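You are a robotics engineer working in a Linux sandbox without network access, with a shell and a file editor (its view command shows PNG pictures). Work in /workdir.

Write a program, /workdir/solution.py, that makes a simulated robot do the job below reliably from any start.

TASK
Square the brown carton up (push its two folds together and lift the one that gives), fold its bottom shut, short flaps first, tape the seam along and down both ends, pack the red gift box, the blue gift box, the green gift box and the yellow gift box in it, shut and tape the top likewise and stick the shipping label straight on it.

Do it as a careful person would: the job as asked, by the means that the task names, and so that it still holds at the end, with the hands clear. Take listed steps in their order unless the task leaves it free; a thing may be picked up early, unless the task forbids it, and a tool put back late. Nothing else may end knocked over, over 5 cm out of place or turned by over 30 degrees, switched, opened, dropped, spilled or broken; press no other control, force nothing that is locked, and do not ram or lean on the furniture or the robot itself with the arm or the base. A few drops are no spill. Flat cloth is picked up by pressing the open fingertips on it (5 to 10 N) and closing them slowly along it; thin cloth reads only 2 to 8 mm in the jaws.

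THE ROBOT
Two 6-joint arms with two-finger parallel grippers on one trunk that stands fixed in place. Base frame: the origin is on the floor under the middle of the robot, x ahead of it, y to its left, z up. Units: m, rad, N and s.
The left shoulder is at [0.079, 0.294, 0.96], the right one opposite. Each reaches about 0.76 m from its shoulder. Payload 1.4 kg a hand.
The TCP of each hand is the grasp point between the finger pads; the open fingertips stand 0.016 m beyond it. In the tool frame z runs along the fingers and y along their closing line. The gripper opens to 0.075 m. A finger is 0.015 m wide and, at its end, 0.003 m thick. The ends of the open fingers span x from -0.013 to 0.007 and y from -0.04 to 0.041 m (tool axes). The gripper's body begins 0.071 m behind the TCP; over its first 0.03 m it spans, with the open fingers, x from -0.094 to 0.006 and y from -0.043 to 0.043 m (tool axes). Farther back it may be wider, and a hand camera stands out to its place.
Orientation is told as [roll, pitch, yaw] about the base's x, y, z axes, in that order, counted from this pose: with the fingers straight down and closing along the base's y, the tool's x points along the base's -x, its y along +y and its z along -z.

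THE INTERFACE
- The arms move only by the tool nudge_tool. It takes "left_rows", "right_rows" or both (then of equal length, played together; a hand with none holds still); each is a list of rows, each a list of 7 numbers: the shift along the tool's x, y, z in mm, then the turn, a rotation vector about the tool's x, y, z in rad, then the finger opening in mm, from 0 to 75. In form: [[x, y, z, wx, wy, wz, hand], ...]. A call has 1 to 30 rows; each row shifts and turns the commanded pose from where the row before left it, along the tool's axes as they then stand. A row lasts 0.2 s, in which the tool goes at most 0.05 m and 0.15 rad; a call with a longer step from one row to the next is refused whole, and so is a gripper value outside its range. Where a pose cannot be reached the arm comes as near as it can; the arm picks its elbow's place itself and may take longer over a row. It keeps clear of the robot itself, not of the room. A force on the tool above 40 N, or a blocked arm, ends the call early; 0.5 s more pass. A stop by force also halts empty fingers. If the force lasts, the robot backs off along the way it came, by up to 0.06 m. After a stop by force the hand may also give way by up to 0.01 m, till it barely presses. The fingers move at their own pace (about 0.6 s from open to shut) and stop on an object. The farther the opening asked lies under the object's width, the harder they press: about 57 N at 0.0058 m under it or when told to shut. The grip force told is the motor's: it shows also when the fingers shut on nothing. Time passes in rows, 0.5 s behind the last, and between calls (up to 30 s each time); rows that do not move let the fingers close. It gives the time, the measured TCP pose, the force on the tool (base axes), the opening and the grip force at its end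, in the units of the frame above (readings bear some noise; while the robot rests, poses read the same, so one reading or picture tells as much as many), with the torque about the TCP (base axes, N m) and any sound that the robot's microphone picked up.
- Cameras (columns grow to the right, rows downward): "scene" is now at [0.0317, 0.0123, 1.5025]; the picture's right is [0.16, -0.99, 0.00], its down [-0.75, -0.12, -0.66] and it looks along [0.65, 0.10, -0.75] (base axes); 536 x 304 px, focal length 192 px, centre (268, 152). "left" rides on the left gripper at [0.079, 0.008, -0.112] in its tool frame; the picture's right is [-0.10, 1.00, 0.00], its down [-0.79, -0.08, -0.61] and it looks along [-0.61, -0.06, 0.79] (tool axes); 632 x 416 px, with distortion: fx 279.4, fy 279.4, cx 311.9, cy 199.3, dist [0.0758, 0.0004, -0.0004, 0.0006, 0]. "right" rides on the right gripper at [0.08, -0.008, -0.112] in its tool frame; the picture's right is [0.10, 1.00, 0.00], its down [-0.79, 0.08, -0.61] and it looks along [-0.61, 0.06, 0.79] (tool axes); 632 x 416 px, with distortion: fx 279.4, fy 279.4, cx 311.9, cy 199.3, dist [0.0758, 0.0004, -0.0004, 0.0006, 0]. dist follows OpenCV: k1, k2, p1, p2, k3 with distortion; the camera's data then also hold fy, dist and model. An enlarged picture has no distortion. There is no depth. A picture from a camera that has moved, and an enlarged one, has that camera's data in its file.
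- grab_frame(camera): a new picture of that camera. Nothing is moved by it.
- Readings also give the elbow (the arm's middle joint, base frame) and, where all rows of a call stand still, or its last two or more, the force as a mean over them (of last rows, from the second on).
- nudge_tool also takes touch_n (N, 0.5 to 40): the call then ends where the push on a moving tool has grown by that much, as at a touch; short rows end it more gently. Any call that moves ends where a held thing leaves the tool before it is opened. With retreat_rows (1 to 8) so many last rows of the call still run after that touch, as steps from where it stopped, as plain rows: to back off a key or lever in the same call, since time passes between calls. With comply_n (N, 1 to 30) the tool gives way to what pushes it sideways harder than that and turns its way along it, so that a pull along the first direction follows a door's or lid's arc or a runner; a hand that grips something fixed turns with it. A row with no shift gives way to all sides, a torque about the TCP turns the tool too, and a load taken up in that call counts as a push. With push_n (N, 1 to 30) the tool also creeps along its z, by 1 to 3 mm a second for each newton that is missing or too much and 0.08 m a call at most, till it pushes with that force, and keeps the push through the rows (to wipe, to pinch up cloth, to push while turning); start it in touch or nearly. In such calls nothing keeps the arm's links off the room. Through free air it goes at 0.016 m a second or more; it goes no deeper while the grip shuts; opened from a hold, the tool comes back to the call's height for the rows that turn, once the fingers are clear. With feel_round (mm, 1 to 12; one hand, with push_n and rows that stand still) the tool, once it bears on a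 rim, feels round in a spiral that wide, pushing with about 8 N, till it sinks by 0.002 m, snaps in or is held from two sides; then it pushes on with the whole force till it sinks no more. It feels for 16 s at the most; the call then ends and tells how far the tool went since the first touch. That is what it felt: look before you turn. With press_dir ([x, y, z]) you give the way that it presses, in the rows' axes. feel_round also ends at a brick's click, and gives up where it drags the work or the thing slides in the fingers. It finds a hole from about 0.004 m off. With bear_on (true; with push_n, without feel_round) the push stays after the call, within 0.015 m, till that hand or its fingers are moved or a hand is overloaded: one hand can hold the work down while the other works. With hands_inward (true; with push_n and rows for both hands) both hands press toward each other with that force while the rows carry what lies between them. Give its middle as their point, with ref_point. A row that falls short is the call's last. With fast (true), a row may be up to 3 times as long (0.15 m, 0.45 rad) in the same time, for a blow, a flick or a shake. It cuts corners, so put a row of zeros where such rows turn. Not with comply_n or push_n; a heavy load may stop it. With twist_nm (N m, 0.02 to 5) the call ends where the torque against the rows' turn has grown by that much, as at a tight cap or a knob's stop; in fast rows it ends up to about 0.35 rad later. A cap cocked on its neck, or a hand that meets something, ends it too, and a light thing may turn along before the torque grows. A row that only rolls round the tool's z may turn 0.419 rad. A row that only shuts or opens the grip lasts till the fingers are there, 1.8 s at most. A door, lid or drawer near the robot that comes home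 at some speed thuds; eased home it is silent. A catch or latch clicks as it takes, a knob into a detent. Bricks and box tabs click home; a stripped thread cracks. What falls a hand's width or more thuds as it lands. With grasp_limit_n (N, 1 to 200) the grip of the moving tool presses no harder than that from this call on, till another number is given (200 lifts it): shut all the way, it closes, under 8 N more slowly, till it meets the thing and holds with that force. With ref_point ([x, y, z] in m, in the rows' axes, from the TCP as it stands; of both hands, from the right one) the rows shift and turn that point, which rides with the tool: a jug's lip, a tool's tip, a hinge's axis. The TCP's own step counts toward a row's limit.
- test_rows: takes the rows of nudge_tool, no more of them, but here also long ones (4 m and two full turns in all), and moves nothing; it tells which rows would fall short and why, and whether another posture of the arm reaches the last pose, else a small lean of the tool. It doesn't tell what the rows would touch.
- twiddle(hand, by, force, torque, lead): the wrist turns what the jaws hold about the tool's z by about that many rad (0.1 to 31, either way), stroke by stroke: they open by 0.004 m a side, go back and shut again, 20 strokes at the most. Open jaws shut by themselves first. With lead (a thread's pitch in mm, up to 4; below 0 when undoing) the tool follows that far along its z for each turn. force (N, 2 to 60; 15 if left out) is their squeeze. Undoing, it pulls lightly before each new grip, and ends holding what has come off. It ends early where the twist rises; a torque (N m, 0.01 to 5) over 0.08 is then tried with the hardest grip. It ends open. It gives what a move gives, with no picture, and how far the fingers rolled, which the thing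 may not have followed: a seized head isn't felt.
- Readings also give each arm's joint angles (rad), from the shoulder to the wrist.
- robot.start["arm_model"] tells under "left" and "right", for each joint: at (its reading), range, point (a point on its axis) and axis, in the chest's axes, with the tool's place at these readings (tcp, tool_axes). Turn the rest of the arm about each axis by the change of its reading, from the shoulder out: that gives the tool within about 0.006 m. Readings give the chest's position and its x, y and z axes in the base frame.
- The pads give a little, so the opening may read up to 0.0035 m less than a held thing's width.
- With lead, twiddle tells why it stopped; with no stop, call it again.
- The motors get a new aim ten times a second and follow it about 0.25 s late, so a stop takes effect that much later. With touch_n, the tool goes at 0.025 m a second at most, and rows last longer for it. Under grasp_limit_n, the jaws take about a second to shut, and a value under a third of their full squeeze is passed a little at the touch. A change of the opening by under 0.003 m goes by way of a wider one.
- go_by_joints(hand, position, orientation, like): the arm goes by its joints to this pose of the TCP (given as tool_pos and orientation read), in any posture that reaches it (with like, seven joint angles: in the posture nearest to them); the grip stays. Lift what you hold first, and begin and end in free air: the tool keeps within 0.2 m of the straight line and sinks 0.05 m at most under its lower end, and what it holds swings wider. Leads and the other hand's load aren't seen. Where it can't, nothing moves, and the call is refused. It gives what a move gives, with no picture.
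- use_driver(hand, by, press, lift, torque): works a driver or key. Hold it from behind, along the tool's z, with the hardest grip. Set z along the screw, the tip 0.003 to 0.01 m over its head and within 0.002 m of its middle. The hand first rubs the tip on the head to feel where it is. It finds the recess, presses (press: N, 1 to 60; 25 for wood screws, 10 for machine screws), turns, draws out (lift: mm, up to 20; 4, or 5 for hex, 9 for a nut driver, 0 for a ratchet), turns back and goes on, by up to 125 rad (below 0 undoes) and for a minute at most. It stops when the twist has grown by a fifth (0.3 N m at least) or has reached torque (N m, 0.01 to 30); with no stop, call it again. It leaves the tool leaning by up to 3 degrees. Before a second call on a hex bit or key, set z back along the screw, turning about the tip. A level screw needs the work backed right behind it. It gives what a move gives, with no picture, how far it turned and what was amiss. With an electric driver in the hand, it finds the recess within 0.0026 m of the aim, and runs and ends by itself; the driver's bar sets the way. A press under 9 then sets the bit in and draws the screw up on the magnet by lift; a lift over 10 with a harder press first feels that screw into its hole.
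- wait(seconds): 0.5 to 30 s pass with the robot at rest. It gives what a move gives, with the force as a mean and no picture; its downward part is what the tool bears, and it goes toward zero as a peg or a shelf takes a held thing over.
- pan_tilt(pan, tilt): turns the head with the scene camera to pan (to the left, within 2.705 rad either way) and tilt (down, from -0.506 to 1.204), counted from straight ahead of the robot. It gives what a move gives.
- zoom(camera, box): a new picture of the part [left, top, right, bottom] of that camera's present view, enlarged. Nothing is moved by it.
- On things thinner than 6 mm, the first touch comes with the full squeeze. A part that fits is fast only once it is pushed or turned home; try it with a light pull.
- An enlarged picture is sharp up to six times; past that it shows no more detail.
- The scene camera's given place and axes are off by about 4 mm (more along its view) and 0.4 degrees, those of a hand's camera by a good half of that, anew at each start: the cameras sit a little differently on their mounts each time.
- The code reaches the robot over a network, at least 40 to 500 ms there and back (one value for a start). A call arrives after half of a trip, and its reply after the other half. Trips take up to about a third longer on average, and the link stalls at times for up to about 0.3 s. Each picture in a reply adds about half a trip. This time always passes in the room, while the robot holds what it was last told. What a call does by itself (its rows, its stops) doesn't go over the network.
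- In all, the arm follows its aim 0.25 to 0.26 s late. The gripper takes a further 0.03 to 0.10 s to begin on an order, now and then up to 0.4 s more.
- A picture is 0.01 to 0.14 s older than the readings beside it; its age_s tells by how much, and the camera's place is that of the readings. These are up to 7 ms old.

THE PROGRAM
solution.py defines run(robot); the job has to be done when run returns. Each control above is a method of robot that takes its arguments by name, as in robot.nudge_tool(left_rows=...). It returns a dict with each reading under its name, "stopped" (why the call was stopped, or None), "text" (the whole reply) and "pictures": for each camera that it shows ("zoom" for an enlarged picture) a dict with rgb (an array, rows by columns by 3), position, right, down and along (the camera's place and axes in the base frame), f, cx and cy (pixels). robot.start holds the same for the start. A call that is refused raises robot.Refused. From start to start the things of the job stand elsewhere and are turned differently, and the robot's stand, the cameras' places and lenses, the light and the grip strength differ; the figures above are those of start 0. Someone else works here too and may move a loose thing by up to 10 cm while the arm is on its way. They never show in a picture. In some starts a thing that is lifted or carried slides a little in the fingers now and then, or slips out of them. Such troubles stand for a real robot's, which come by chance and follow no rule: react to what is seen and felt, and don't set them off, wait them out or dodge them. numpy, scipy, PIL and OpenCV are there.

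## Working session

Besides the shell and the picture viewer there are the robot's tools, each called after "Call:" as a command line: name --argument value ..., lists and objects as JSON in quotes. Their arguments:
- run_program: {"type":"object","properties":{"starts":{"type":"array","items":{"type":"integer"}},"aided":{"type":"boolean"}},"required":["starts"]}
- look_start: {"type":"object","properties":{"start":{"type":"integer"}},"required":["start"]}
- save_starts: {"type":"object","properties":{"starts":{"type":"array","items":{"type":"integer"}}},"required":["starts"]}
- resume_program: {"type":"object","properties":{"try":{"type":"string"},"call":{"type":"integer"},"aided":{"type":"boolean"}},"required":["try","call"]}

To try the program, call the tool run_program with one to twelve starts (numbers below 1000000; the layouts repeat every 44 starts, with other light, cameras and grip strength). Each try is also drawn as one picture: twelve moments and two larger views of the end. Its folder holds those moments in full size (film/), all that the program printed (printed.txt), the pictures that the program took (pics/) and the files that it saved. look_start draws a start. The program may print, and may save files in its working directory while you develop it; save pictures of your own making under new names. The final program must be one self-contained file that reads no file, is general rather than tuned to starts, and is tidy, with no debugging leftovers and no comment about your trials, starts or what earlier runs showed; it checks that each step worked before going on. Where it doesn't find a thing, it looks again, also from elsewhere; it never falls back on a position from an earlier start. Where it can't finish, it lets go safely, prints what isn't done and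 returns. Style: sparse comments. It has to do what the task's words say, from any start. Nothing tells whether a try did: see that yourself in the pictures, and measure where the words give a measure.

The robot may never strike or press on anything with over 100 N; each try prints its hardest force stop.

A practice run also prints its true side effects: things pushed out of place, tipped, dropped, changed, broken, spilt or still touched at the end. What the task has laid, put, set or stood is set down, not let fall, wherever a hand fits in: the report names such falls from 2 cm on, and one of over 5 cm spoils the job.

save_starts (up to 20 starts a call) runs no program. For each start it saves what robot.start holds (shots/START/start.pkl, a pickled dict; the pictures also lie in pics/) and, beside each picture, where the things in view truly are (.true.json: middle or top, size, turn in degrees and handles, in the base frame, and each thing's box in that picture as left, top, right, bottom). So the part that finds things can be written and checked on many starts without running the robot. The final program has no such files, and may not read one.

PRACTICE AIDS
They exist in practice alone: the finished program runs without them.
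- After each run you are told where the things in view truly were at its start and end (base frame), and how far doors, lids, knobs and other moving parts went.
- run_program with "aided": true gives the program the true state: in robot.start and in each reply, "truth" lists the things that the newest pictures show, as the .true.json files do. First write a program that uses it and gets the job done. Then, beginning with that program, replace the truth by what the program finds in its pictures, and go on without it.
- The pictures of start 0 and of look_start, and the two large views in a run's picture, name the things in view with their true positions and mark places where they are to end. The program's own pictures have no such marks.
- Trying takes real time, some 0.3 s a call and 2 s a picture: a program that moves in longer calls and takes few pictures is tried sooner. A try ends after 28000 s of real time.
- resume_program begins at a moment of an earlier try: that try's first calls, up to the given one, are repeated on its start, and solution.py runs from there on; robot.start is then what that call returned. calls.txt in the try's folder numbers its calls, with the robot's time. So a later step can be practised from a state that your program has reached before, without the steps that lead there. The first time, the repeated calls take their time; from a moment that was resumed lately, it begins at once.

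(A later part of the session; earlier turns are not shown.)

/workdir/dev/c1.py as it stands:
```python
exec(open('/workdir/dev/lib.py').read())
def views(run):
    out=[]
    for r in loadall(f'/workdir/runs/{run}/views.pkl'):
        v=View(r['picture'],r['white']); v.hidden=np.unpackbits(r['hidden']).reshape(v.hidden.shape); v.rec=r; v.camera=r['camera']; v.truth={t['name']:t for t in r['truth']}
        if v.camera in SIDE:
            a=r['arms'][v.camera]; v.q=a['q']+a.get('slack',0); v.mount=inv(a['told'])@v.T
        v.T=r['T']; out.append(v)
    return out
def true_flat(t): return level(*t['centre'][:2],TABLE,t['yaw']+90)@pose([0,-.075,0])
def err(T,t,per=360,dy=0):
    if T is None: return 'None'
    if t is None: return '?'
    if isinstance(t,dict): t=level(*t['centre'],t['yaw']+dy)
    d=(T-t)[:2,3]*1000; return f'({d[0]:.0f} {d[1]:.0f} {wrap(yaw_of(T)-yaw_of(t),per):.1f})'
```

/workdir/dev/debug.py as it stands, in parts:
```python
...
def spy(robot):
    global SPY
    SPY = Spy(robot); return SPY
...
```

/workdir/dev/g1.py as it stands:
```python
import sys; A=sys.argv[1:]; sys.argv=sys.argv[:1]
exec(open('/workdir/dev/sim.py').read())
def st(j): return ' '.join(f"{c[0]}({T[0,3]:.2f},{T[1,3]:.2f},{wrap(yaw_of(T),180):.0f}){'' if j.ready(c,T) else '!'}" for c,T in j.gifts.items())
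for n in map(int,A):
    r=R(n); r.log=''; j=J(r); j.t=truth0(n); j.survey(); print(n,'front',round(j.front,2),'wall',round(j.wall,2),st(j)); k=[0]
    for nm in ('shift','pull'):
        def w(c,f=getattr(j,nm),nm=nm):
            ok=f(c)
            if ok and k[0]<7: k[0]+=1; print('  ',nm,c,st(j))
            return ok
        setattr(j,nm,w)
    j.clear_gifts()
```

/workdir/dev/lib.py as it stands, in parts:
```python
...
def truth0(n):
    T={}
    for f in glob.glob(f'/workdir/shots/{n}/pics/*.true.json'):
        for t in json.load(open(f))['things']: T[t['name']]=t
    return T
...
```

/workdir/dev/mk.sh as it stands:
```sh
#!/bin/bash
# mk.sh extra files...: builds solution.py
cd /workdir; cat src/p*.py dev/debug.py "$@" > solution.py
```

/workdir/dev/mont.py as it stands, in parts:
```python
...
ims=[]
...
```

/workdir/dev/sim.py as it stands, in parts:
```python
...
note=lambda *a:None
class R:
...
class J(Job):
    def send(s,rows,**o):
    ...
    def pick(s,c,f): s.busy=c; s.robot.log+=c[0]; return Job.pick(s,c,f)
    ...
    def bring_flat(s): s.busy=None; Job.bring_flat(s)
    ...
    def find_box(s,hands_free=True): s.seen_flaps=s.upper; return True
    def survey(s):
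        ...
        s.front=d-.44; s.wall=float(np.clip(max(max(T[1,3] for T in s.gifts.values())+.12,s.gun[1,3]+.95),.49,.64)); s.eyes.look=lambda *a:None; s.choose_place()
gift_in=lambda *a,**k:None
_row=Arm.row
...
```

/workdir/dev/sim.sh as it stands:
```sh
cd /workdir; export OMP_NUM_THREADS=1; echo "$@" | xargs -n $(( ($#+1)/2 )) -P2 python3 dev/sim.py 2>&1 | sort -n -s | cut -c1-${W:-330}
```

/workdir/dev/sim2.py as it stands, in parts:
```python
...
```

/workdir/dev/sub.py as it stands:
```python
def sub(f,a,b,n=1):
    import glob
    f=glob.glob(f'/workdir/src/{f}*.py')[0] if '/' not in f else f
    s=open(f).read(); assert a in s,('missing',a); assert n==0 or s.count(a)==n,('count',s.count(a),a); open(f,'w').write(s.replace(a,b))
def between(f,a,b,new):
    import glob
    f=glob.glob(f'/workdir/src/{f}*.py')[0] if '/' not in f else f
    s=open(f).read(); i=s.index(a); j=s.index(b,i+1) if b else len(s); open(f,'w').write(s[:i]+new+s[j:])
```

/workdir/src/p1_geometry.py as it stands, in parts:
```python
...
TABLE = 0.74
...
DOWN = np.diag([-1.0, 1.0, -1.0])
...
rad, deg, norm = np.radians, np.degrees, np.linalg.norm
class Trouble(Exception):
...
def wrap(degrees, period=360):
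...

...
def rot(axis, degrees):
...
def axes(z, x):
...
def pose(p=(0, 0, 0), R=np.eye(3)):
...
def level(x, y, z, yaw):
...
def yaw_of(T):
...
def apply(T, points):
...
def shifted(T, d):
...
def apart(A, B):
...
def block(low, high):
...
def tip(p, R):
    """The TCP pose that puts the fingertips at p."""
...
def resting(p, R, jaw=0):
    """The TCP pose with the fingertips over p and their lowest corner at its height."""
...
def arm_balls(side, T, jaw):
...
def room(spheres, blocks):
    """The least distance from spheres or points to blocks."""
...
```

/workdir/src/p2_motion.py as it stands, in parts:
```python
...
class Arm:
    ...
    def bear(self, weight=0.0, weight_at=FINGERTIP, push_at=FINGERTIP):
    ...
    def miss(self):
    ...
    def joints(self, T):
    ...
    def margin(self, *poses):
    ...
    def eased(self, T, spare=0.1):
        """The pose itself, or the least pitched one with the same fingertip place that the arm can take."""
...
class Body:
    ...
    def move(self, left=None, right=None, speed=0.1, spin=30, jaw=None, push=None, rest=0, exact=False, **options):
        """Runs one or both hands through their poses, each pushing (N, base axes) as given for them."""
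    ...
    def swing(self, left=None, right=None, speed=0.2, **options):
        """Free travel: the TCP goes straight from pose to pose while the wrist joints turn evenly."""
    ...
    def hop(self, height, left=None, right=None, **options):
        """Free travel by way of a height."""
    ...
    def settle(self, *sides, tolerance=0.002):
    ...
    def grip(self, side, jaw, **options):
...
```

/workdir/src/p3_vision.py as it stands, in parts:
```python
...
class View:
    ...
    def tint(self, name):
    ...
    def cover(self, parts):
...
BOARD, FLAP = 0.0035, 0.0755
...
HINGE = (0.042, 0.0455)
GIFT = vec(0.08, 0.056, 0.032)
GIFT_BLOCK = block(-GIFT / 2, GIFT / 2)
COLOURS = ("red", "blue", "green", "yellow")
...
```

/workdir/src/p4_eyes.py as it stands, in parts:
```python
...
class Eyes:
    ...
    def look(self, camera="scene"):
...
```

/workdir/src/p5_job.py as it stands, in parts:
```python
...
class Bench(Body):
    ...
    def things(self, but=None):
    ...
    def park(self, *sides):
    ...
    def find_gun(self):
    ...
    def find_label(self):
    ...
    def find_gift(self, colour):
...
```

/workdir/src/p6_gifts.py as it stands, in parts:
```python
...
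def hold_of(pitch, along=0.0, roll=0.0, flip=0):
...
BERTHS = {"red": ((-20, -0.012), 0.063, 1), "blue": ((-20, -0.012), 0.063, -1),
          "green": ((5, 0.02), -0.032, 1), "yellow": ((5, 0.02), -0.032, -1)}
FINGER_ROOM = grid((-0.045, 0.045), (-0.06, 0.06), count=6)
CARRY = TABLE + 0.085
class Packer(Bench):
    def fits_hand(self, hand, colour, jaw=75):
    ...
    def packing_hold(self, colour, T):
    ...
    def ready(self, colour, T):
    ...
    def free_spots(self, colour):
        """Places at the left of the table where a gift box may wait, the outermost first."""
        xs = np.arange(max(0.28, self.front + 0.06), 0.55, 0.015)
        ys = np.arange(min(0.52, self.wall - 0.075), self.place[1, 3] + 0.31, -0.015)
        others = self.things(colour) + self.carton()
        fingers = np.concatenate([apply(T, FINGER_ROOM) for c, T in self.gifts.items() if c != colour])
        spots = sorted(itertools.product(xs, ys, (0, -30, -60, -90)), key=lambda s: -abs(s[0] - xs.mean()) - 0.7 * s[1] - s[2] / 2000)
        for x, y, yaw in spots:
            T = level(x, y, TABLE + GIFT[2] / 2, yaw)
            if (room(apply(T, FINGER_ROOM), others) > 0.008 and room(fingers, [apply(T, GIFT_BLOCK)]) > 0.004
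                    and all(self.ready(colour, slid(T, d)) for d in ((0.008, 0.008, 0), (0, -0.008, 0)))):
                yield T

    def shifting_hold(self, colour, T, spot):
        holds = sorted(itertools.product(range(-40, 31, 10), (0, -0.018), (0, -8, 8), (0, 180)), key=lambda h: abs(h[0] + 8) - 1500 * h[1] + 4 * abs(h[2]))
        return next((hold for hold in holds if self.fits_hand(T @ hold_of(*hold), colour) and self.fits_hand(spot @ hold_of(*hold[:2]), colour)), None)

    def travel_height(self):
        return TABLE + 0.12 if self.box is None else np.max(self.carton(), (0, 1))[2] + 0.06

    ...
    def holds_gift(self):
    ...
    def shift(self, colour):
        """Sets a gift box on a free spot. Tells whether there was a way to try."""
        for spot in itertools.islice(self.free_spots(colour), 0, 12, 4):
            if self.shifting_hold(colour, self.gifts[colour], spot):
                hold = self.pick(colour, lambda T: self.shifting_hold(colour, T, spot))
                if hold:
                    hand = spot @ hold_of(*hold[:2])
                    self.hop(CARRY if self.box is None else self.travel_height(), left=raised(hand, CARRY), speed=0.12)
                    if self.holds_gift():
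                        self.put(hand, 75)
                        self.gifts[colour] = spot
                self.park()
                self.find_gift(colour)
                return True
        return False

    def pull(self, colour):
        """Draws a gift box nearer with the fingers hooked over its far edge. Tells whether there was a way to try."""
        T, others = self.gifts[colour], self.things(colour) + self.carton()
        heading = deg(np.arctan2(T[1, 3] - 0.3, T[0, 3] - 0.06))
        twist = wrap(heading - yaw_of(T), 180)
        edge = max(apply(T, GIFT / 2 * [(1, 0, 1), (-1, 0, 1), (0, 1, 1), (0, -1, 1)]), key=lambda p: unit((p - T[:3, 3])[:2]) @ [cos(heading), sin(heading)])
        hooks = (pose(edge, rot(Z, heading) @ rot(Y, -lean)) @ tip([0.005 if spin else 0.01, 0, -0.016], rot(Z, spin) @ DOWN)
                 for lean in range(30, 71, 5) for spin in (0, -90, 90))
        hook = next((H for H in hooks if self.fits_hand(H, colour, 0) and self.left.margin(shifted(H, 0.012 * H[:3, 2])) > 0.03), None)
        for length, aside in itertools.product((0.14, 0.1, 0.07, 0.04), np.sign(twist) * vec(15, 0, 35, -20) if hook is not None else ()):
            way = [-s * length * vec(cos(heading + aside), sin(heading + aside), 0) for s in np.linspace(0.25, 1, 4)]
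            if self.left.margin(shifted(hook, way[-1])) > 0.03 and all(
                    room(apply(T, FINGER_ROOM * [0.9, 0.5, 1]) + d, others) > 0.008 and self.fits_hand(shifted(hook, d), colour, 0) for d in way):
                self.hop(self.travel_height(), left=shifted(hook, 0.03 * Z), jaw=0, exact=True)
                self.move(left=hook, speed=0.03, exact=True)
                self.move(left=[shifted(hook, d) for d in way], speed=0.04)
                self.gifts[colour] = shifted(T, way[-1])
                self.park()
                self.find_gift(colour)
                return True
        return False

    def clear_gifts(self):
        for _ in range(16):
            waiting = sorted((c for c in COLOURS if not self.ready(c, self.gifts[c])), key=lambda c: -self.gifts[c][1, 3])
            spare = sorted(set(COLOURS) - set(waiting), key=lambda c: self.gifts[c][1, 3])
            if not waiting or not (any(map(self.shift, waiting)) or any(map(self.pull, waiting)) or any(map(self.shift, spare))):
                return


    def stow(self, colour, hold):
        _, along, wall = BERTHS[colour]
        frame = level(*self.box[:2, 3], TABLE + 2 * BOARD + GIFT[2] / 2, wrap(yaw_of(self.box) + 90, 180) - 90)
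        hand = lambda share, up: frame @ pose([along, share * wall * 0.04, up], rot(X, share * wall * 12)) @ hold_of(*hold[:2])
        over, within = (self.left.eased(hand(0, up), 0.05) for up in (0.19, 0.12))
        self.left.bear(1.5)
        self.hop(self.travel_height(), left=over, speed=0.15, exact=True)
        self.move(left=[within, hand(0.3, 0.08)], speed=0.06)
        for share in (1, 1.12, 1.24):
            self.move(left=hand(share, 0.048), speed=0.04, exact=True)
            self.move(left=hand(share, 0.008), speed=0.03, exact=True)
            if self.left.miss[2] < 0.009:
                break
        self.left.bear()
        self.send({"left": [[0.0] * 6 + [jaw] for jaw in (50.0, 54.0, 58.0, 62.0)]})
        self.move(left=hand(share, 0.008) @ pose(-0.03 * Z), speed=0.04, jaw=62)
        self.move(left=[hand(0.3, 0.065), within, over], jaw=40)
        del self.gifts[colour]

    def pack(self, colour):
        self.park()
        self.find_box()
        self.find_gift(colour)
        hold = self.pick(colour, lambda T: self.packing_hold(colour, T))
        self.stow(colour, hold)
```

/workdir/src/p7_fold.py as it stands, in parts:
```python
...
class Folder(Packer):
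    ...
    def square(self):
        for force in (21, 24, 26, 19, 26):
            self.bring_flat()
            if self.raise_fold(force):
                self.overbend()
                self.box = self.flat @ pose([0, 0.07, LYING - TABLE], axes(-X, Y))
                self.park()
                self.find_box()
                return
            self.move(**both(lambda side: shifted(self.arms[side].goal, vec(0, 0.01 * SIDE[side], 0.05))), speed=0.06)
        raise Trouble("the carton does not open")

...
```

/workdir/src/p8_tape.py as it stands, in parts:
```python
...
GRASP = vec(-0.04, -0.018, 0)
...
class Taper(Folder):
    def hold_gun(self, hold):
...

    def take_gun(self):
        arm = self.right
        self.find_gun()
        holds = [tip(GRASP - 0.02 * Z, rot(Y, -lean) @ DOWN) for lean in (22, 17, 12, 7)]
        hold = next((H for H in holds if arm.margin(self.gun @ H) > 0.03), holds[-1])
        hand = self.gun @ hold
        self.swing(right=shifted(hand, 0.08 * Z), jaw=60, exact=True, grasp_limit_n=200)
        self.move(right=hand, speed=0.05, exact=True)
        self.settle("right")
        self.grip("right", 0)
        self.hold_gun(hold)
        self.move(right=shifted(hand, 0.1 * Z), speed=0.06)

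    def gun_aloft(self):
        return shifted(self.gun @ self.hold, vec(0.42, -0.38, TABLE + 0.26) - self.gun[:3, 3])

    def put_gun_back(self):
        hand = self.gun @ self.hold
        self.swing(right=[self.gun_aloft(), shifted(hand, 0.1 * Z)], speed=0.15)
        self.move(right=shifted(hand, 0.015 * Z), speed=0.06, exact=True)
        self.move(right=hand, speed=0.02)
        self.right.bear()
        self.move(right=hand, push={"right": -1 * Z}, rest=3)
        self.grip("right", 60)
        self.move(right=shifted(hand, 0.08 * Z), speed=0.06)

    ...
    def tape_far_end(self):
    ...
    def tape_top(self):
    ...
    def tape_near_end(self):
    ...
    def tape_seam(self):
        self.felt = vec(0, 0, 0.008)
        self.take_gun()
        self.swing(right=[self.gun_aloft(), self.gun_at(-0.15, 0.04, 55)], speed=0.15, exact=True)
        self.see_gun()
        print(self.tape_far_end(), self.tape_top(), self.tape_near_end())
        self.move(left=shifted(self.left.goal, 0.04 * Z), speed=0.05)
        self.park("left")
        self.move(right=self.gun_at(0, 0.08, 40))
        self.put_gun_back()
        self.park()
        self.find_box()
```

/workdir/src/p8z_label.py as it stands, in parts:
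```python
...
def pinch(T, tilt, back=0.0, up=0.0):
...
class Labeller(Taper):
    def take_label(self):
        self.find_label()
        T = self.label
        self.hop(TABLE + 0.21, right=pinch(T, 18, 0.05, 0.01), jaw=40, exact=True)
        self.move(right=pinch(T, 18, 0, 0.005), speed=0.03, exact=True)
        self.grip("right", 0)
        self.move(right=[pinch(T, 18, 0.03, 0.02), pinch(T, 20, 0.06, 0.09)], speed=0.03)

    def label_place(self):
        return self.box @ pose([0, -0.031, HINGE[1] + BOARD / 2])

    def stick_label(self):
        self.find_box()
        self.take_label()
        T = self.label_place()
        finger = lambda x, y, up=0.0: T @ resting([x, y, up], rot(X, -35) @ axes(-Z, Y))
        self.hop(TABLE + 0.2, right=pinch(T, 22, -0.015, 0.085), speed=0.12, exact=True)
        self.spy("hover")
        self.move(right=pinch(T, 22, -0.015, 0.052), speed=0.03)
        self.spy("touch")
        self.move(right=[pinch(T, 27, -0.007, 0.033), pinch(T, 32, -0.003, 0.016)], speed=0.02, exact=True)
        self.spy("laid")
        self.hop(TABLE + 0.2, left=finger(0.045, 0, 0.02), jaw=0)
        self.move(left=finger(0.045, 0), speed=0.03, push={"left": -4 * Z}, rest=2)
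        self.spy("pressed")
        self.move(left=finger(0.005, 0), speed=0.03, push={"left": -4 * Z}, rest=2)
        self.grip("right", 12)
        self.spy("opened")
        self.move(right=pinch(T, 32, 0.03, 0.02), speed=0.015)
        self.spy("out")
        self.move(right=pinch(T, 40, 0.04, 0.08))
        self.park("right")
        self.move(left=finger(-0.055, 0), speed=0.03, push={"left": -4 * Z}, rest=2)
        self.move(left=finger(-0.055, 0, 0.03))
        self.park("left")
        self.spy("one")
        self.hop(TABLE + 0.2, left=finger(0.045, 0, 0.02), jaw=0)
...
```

```bash
cd /workdir && cat > /tmp/ed.py <<'E'
exec(open('/workdir/dev/sub.py').read())
between('p6','    def shifting_hold(','    def travel_height','''    def shifting_hold(self, colour, T, spot=None):
        return next((hold for hold in HOLDS if self.fits_hand(T @ hold_of(*hold), colour)
                     and (spot is None or self.fits_hand(spot @ hold_of(*hold[:2]), colour))), None)

''')
sub('p6','FINGER_ROOM = ','''HOLDS = sorted(itertools.product(range(-40, 41, 10), (0, -0.018, 0.018), (0, -8, 8), (0, 180)),
               key=lambda h: abs(h[0] + 8) + 1500 * abs(h[1]) + 4 * abs(h[2]))
FINGER_ROOM = ''')
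sub('p6','''        for spot in itertools.islice(self.free_spots(colour), 0, 12, 4):
            if self.shifting_hold''','''        for spot in itertools.islice(self.free_spots(colour), 0, 24, 4):
            if apart(spot, self.gifts[colour])[0] < 0.025 and self.ready(colour, self.gifts[colour]):
                break
            if self.shifting_hold''')
sub('p6','''        heading = deg(np.arctan2(T[1, 3] - 0.3''','''        if norm(T[:2, 3] - [0.06, 0.3]) < 0.48 or self.shifting_hold(colour, T):
            return False
        heading = deg(np.arctan2(T[1, 3] - 0.3''')
sub('p6','''        fingers = np.concatenate([apply(T, FINGER_ROOM) for c, T in self.gifts.items() if c != colour])
''','''        fingers = [apply(T, FINGER_ROOM) for c, T in self.gifts.items() if c != colour]
''')
sub('p6','room(fingers, [apply(T, GIFT_BLOCK)]) > 0.004\n','all(room(f, [apply(T, GIFT_BLOCK)]) > 0.004 for f in fingers)\n')
sub('p6','''sorted((c for c in COLOURS if not''','''sorted((c for c in self.gifts if not''')
sub('p6','''sorted(set(COLOURS) - set(waiting), key=lambda c: self.gifts[c][1, 3])''','''sorted(set(self.gifts) - set(waiting), key=lambda c: -self.gifts[c][1, 3])''')
sub('p6','''                return


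    def stow''','''                return

    def stow''')
between('p6','    def stow(',None,'''    def stow(self, colour, hold):
        _, along, wall = BERTHS[colour]
        frame = level(*self.box[:2, 3], TABLE + 2 * BOARD + GIFT[2] / 2, wrap(yaw_of(self.box) + 90, 180) - 90)
        hand = lambda share, up: frame @ pose([along, share * wall * 0.04, up], rot(X, share * wall * 12)) @ hold_of(*hold[:2])
        over, within = (self.left.eased(hand(0, up), 0.05) for up in (0.19, 0.12))
        self.left.bear(1.5)
        self.hop(self.travel_height(), left=over, speed=0.15, exact=True)
        if self.holds_gift() and self.move(left=[within, hand(0.3, 0.08)], speed=0.06):
            for share in (1, 1.12, 1.24):
                self.move(left=hand(share, 0.048), speed=0.04, exact=True)
                self.move(left=hand(share, 0.008), speed=0.03, exact=True)
                if self.left.miss[2] < 0.009:
                    break
            self.left.bear()
            self.send({"left": [[0.0] * 6 + [jaw] for jaw in (50.0, 54.0, 58.0, 62.0)]})
            self.move(left=hand(share, 0.008) @ pose(-0.03 * Z), speed=0.04, jaw=62)
            self.move(left=[hand(0.3, 0.065), within], jaw=40)
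        self.left.bear()
        self.hop(self.travel_height(), left=over, jaw=75, rest=2, grasp_limit_n=200)

    def is_packed(self, colour):
        view = self.eyes.look("left")
        inside = view.cover([apply(self.box, block((-0.105, -0.07, -0.02), (0.105, 0.07, 0.02)))])
        return not self.holds_gift() and np.sum(view.tint("whole " + colour) & inside) > 300

    def pack(self, colour):
        for _ in range(6):
            self.park()
            self.find_box()
            if not self.packing_hold(colour, self.find_gift(colour)):
                self.clear_gifts()
            if hold := self.pick(colour, lambda T: self.packing_hold(colour, T)):
                self.stow(colour, hold)
                if self.is_packed(colour):
                    del self.gifts[colour]
                    return
        raise Trouble(f"the {colour} gift box does not go into the carton")
''')
sub('p7','''            self.bring_flat()
            if self.raise_fold''','''            self.bring_flat()
            self.clear_gifts()
            if self.raise_fold''')
between('p8','    def take_gun(','    def gun_aloft','''    def take_gun(self):
        arm, holds = self.right, [tip(GRASP - 0.02 * Z, rot(Y, -lean) @ DOWN) for lean in (22, 17, 12, 7)]
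        self.find_gun()
        hold = next((H for H in holds if arm.margin(self.gun @ H) > 0.03), holds[-1])
        hand = self.gun @ hold
        self.swing(right=shifted(hand, 0.08 * Z), jaw=60, exact=True, grasp_limit_n=200)
        self.eyes.look("right")
        self.move(right=hand, speed=0.05, exact=True)
        self.settle("right")
        self.grip("right", 0)
        self.hold_gun(hold)
        self.move(right=shifted(hand, 0.1 * Z), speed=0.06)
        self.eyes.look("right")

''')
sub('p8','''        hand = self.gun @ self.hold
        self.swing(right=[self.gun_aloft()''','''        hand = self.home @ self.hold
        self.swing(right=[self.gun_aloft()''')
sub('p5','''        self.find_gun()
        self.find_label()''','''        self.find_gun()
        self.home = self.gun
        self.find_label()''')
sub('p8','''        print(self.tape_far_end(), self.tape_top(), self.tape_near_end())
''','''        note("  RIPS", self.tape_far_end(), self.tape_top(), self.tape_near_end())
''')
between('p8z','    def take_label(',None,'''    def take_label(self):
        self.find_label()
        T = self.label
        self.hop(TABLE + 0.21, right=pinch(T, 18, 0.05, 0.01), jaw=40, exact=True)
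        self.eyes.look("right")
        self.move(right=pinch(T, 18, 0, 0.005), speed=0.03, exact=True)
        self.grip("right", 0)
        self.move(right=[pinch(T, 18, 0.03, 0.02), pinch(T, 20, 0.06, 0.09)], speed=0.03)
        self.eyes.look("right")

    def label_place(self):
        return self.box @ pose([0, -0.031, HINGE[1] + BOARD / 2])

    def dab(self, x, y, up=0.0):
        return self.label_place() @ resting([x, y, up], rot(X, -35) @ axes(-Z, Y))

    def stick_label(self):
        self.find_box()
        self.take_label()
        T = self.label_place()
        self.hop(TABLE + 0.2, right=pinch(T, 22, -0.015, 0.085), speed=0.12, exact=True)
        self.spy("hover")
        self.move(right=pinch(T, 22, -0.015, 0.052), speed=0.03)
        self.move(right=[pinch(T, 27, -0.007, 0.033), pinch(T, 32, -0.003, 0.016)], speed=0.02, exact=True)
        self.hop(TABLE + 0.2, left=self.dab(0.028, 0, 0.02), jaw=35)
        self.move(left=self.dab(0.028, 0), speed=0.03, push={"left": -5 * Z}, rest=2)
        self.grip("right", 12)
        self.move(right=pinch(T, 32, 0.03, 0.02), speed=0.015)
        self.move(right=pinch(T, 40, 0.04, 0.08))
        self.park("right")
        self.move(left=self.dab(0.028, 0, 0.015), speed=0.04)
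        for x, y in itertools.product((0.028, -0.028), (0, -0.026, 0.026)):
            self.move(left=[self.dab(x, y, up) for up in (0.015, 0, 0, 0.015)], speed=0.04, push={"left": [0 * Z, -5 * Z, -7 * Z, 0 * Z]})
        self.park("left")
        self.spy("done")
''')
E
python3 /tmp/ed.py; sed -i 's/^gift_in=lambda/J.is_packed=lambda s,c:True\ngift_in=lambda/' dev/sim.py; sed -i "s/^        s.front=d-.44; \(.*\); s.eyes.look/        s.front=d-.44; \1; s.front,s.wall={3:(.347,.528),16:(.251,.63),13:(.193,.486),1:(.292,.534)}.get(n,(s.front,s.wall)); s.eyes.look/" dev/sim.py; python3 dev/g1.py 3 11 15;  STOP=square W=220 dev/sim.sh $(seq 0 19) | sed 's/park:30.wall-[0-9]*//'
```

```text
3 front 0.35 wall 0.53 r(0.39,0.35,20) b(0.49,0.35,-79) g(0.70,0.08,46)! y(0.57,0.18,54)!
   shift yellow r(0.39,0.35,20) b(0.49,0.35,-79) g(0.70,0.08,46)! y(0.44,0.45,-30)
   shift red r(0.41,0.26,0) b(0.49,0.35,-79) g(0.70,0.08,46)! y(0.44,0.45,-30)
   shift yellow r(0.41,0.26,0) b(0.49,0.35,-79) g(0.70,0.08,46)! y(0.41,0.45,0)
   shift blue r(0.41,0.26,0) b(0.54,0.45,0) g(0.70,0.08,46)! y(0.41,0.45,0)
   shift red r(0.41,0.35,0) b(0.54,0.45,0) g(0.70,0.08,46)! y(0.41,0.45,0)
11 front 0.13 wall 0.62 r(0.34,0.48,67) b(0.20,0.50,65)! g(0.36,0.36,28)! y(0.52,0.31,-1)!
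   shift green r(0.34,0.48,67) b(0.20,0.50,65)! g(0.52,0.52,-60) y(0.52,0.31,-1)!
   shift yellow r(0.34,0.48,67) b(0.20,0.50,65)! g(0.52,0.52,-60) y(0.55,0.41,-90)
   shift green r(0.34,0.48,67) b(0.20,0.50,65)! g(0.55,0.52,-90) y(0.55,0.41,-90)
   shift red r(0.33,0.52,0) b(0.20,0.50,65)! g(0.55,0.52,-90) y(0.55,0.41,-90)
   shift yellow r(0.33,0.52,0) b(0.20,0.50,65)! g(0.55,0.52,-90) y(0.28,0.41,0)
15 front 0.28 wall 0.49 r(0.33,0.20,-17)! b(0.35,0.33,53) g(0.67,0.03,48)! y(0.51,0.36,48)
   shift red r(0.50,0.25,0) b(0.35,0.33,53) g(0.67,0.03,48)! y(0.51,0.36,48)
   pull green r(0.50,0.25,0) b(0.35,0.33,53) g(0.56,0.12,48)! y(0.51,0.36,48)
   shift yellow r(0.50,0.25,0) b(0.35,0.33,53) g(0.56,0.12,48)! y(0.55,0.40,-90)
   shift green r(0.50,0.25,0) b(0.35,0.33,53) g(0.44,0.41,0) y(0.55,0.40,-90)
0 [ 0.42 -0.07] rg [] [] 129s 51c cpu1  
1 [ 0.42 -0.07] gyr [] [] 158s 61c cpu2  
2 [ 0.42 -0.  ] bgr [] [] 153s 58c cpu2  
3 [ 0.42 -0.07] yrybr ['green']Gg [] 262s 106c cpu4  raise_fold:44/table-18 raise_fold:46/table-16 raise_fold:48/table-16 raise_fold:49/table-17 raise_fold:52/table-17 lift:38/table-17 overbend:61/table-11
4 [ 0.42 -0.07] ryb [] [] 180s 69c cpu2  
5 [ 0.42 -0.06] grBb [] [] 181s 67c cpu2  
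6 [ 0.42 -0.07] brYy [] [] 184s 69c cpu2   pull:116/lleaflet1
7 [0.42 0.01] ybr [] [] 162s 63c cpu1  
8 [ 0.42 -0.01] rb [] [] 123s 45c cpu1  
9 [ 0.42 -0.07] yrGg [] [] 178s 68c cpu2  
10 [ 0.42 -0.07] yr [] [] 134s 51c cpu1  
11 [0.37 0.08] gygry ['blue'] ['blue'] 223s 90c cpu5  raise_fold:44/table-18 raise_fold:46/table-16 raise_fold:48/table-17 raise_fold:49/table-17 raise_fold:52/table-17 lift:38/table-17 overbend:61/table-11
12 [ 0.42 -0.07] yg [] [] 140s 52c cpu1  
13 [ 0.42 -0.07] ygr [] [] 161s 61c cpu2  
14 [ 0.42 -0.07] yr [] [] 130s 51c cpu1  
15 [ 0.42 -0.07] rGyg [] [] 186s 68c cpu2  
16 [0.39 0.09] ybrg [] [] 210s 88c cpu2   raise_fold:44/rgun2 overbend:61/lmargin-6
17 [ 0.42 -0.07] gbry [] [] 199s 80c cpu2  
18 [ 0.42 -0.07] byGg [] [] 181s 70c cpu2  
19 [ 0.42 -0.07]  [] [] 76s 27c cpu1  
```

```bash
cd /workdir && cat > /tmp/ed.py <<'E'
exec(open('/workdir/dev/sub.py').read())
between('p6','            spare = sorted(','    def stow','''            in_the_way = (c for c in sorted(self.gifts, key=lambda c: -self.gifts[c][1, 3]) if c not in waiting and any(
                apart(self.gifts[c], self.gifts[w])[0] < 0.14 or self.shifting_hold(w, self.gifts[w]) for w in waiting))
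            if not (any(map(self.shift, waiting)) or any(map(self.pull, waiting)) or any(map(self.shift, in_the_way))):
                return

''')
E
python3 /tmp/ed.py; cat > /tmp/t.py <<'E'
import sys; sys.argv=sys.argv[:1]
exec(open('/workdir/dev/sim.py').read())
r=R(11); r.log=''; j=J(r); j.t=truth0(11); j.survey(); T=j.gifts['blue']
for h in itertools.product((-40,-20,0,20,40),(0,),(0,),(0,180)):
    H=T@hold_of(*h); S=arm_balls('left',H,75); q=j.left.joints(H)
    print(h,np.round(deg(q)),round(j.left.margin(H),2),round(min(S[:,2]-S[:,3])-TABLE,3),round(max(S[:,1]+S[:,3]),3),round(room(S,j.things('blue')),3))
E
python3 /tmp/t.py; python3 dev/mont.py 1 1.5 shots/11/pics/000_scene.png
```

```text
(456, 804, 3)Traceback (most recent call last):
  File "/tmp/t.py", line 3, in <module>
    r=R(11); r.log=''; j=J(r); j.t=truth0(11); j.survey(); T=j.gifts['blue']
                                               ~~~~~~~~^^
  File "<string>", line 46, in survey
NameError: name 'n' is not defined. Did you mean: 'np'?
```

View /workdir/m.png

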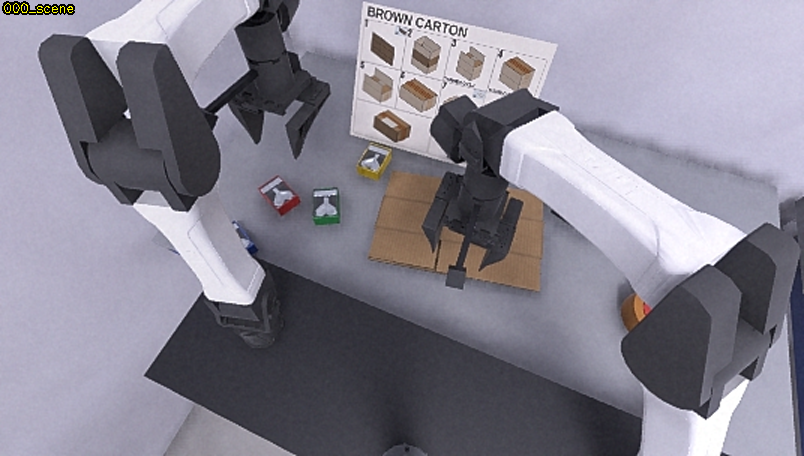

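```bash
cd /workdir && sed -i 's/^r=R(11)/n=11; r=R(11)/' /tmp/t.py; python3 /tmp/t.py; cat runs/034_start11/notes.txt | grep -v "^ #" | cut -c1-200 | tail -8; cat runs/033_start11/printed.txt | tail -5 | cut -c1-300
```

```text
(-40, 0, 0, 0) [ -58.   42.  106.   72.   85. -175.] -0.99 0.015 0.661 0.061
(-40, 0, 0, 180) [-50.   4. 173. -36.  99.  11.] -0.32 0.015 0.528 0.066
(-20, 0, 0, 0) [ -56.   23.  129.   48.   87. -172.] -0.94 0.017 0.634 0.063
(-20, 0, 0, 180) [-55.   7. 152.   1.  94.  10.] -0.25 0.017 0.563 0.065
(0, 0, 0, 0) [ -54.    8.  150.   21.   90. -169.] -0.88 0.019 0.596 0.065
(0, 0, 0, 180) [-57.  22. 131.  27.  90.   8.] -0.12 0.019 0.621 0.065
(20, 0, 0, 0) [ -49.    3.  171.  -13.   95. -165.] -0.82 0.017 0.548 0.065
(20, 0, 0, 180) [-58.  40. 108.  52.  88.   6.] 0.22 0.017 0.674 0.062
(40, 0, 0, 0) [ -41.   59.  184. -101.  105. -162.] -0.76 0.014 0.523 0.065
(40, 0, 0, 180) [-59.  60.  85.  75.  86.   5.] 0.22 0.014 0.718 0.055
== 0 survey @0 0s
True [ 0.4312 -0.3586  1.2599  3.1341  0.8971  0.2977]
True [-0.2844  1.0306 -0.2561  0.1467 -2.5469  1.3351]
== end @44 95s
```

```bash
cd /workdir && sed -i 's/{3:(.347,.528),/{11:(.14,.69),3:(.347,.528),/' dev/sim.py; W=700 dev/sim.sh 0 2 3 5 11 13 16 18 | sed 's/park:30.wall-[0-9]*//'; echo "def after(job): pass" > dev/x7.py; dev/mk.sh dev/x7.py
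```

```text
0 [ 0.42 -0.07] rg []rbgy 933s 344c cpu8  fold_long_flap:206/arms10 roll:121/lgreen-1 take_label:18/rfeeder-8 take_label:20/rfeeder2
2 [ 0.42 -0.  ] bgr []rbgy 942s 345c cpu8  fold_long_flap:206/arms10 take_label:18/rfeeder-8 take_label:20/rfeeder2
3 [ 0.42 -0.07] y ['green']Grybgrbgy 1044s 386c cpu10  raise_fold:44/table-18 raise_fold:46/table-16 raise_fold:48/table-16 raise_fold:49/table-17 raise_fold:52/table-17 lift:38/table-17 overbend:61/table-11 fold_long_flap:206/arms10 roll:119/lred-1 roll:120/lred0 roll:121/lred0 take_label:18/rfeeder-8 take_label:20/rfeeder2
5 [ 0.42 -0.06] grBb []rbgy 981s 358c cpu9  fold_long_flap:206/arms10 take_label:18/rfeeder-8 take_label:20/rfeeder2
11 [0.37 0.08] gbry []rbgy 995s 370c cpu9  fold_long_flap:206/arms10 fly_roller:95/Gfit-4 run_roller:84/Gfit-2 take_label:16/rbox-20 take_label:18/rbox-21 take_label:18/rfeeder-8 take_label:20/rfeeder2 take_label:20/rbox-21
13 [ 0.42 -0.07] ygr []rbgy 961s 350c cpu8  fold_long_flap:206/arms10 take_label:18/rfeeder-8 take_label:20/rfeeder2
16 [0.39 0.09] ybrg []rbgy 1013s 383c cpu9   raise_fold:44/rgun2 overbend:61/lmargin-6 fold_long_flap:206/arms10 roll:118/rgun-5 roll:119/rgun-8 roll:120/rgun-6 roll:121/rgun-8 take_label:16/rgun1 take_label:18/rfeeder-8 take_label:20/rfeeder2
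18 [ 0.42 -0.07] byGg []rbgy 992s 365c cpu9   fold_long_flap:206/arms10 take_label:16/rgun-1 take_label:18/rfeeder-8 take_label:20/rfeeder2
```

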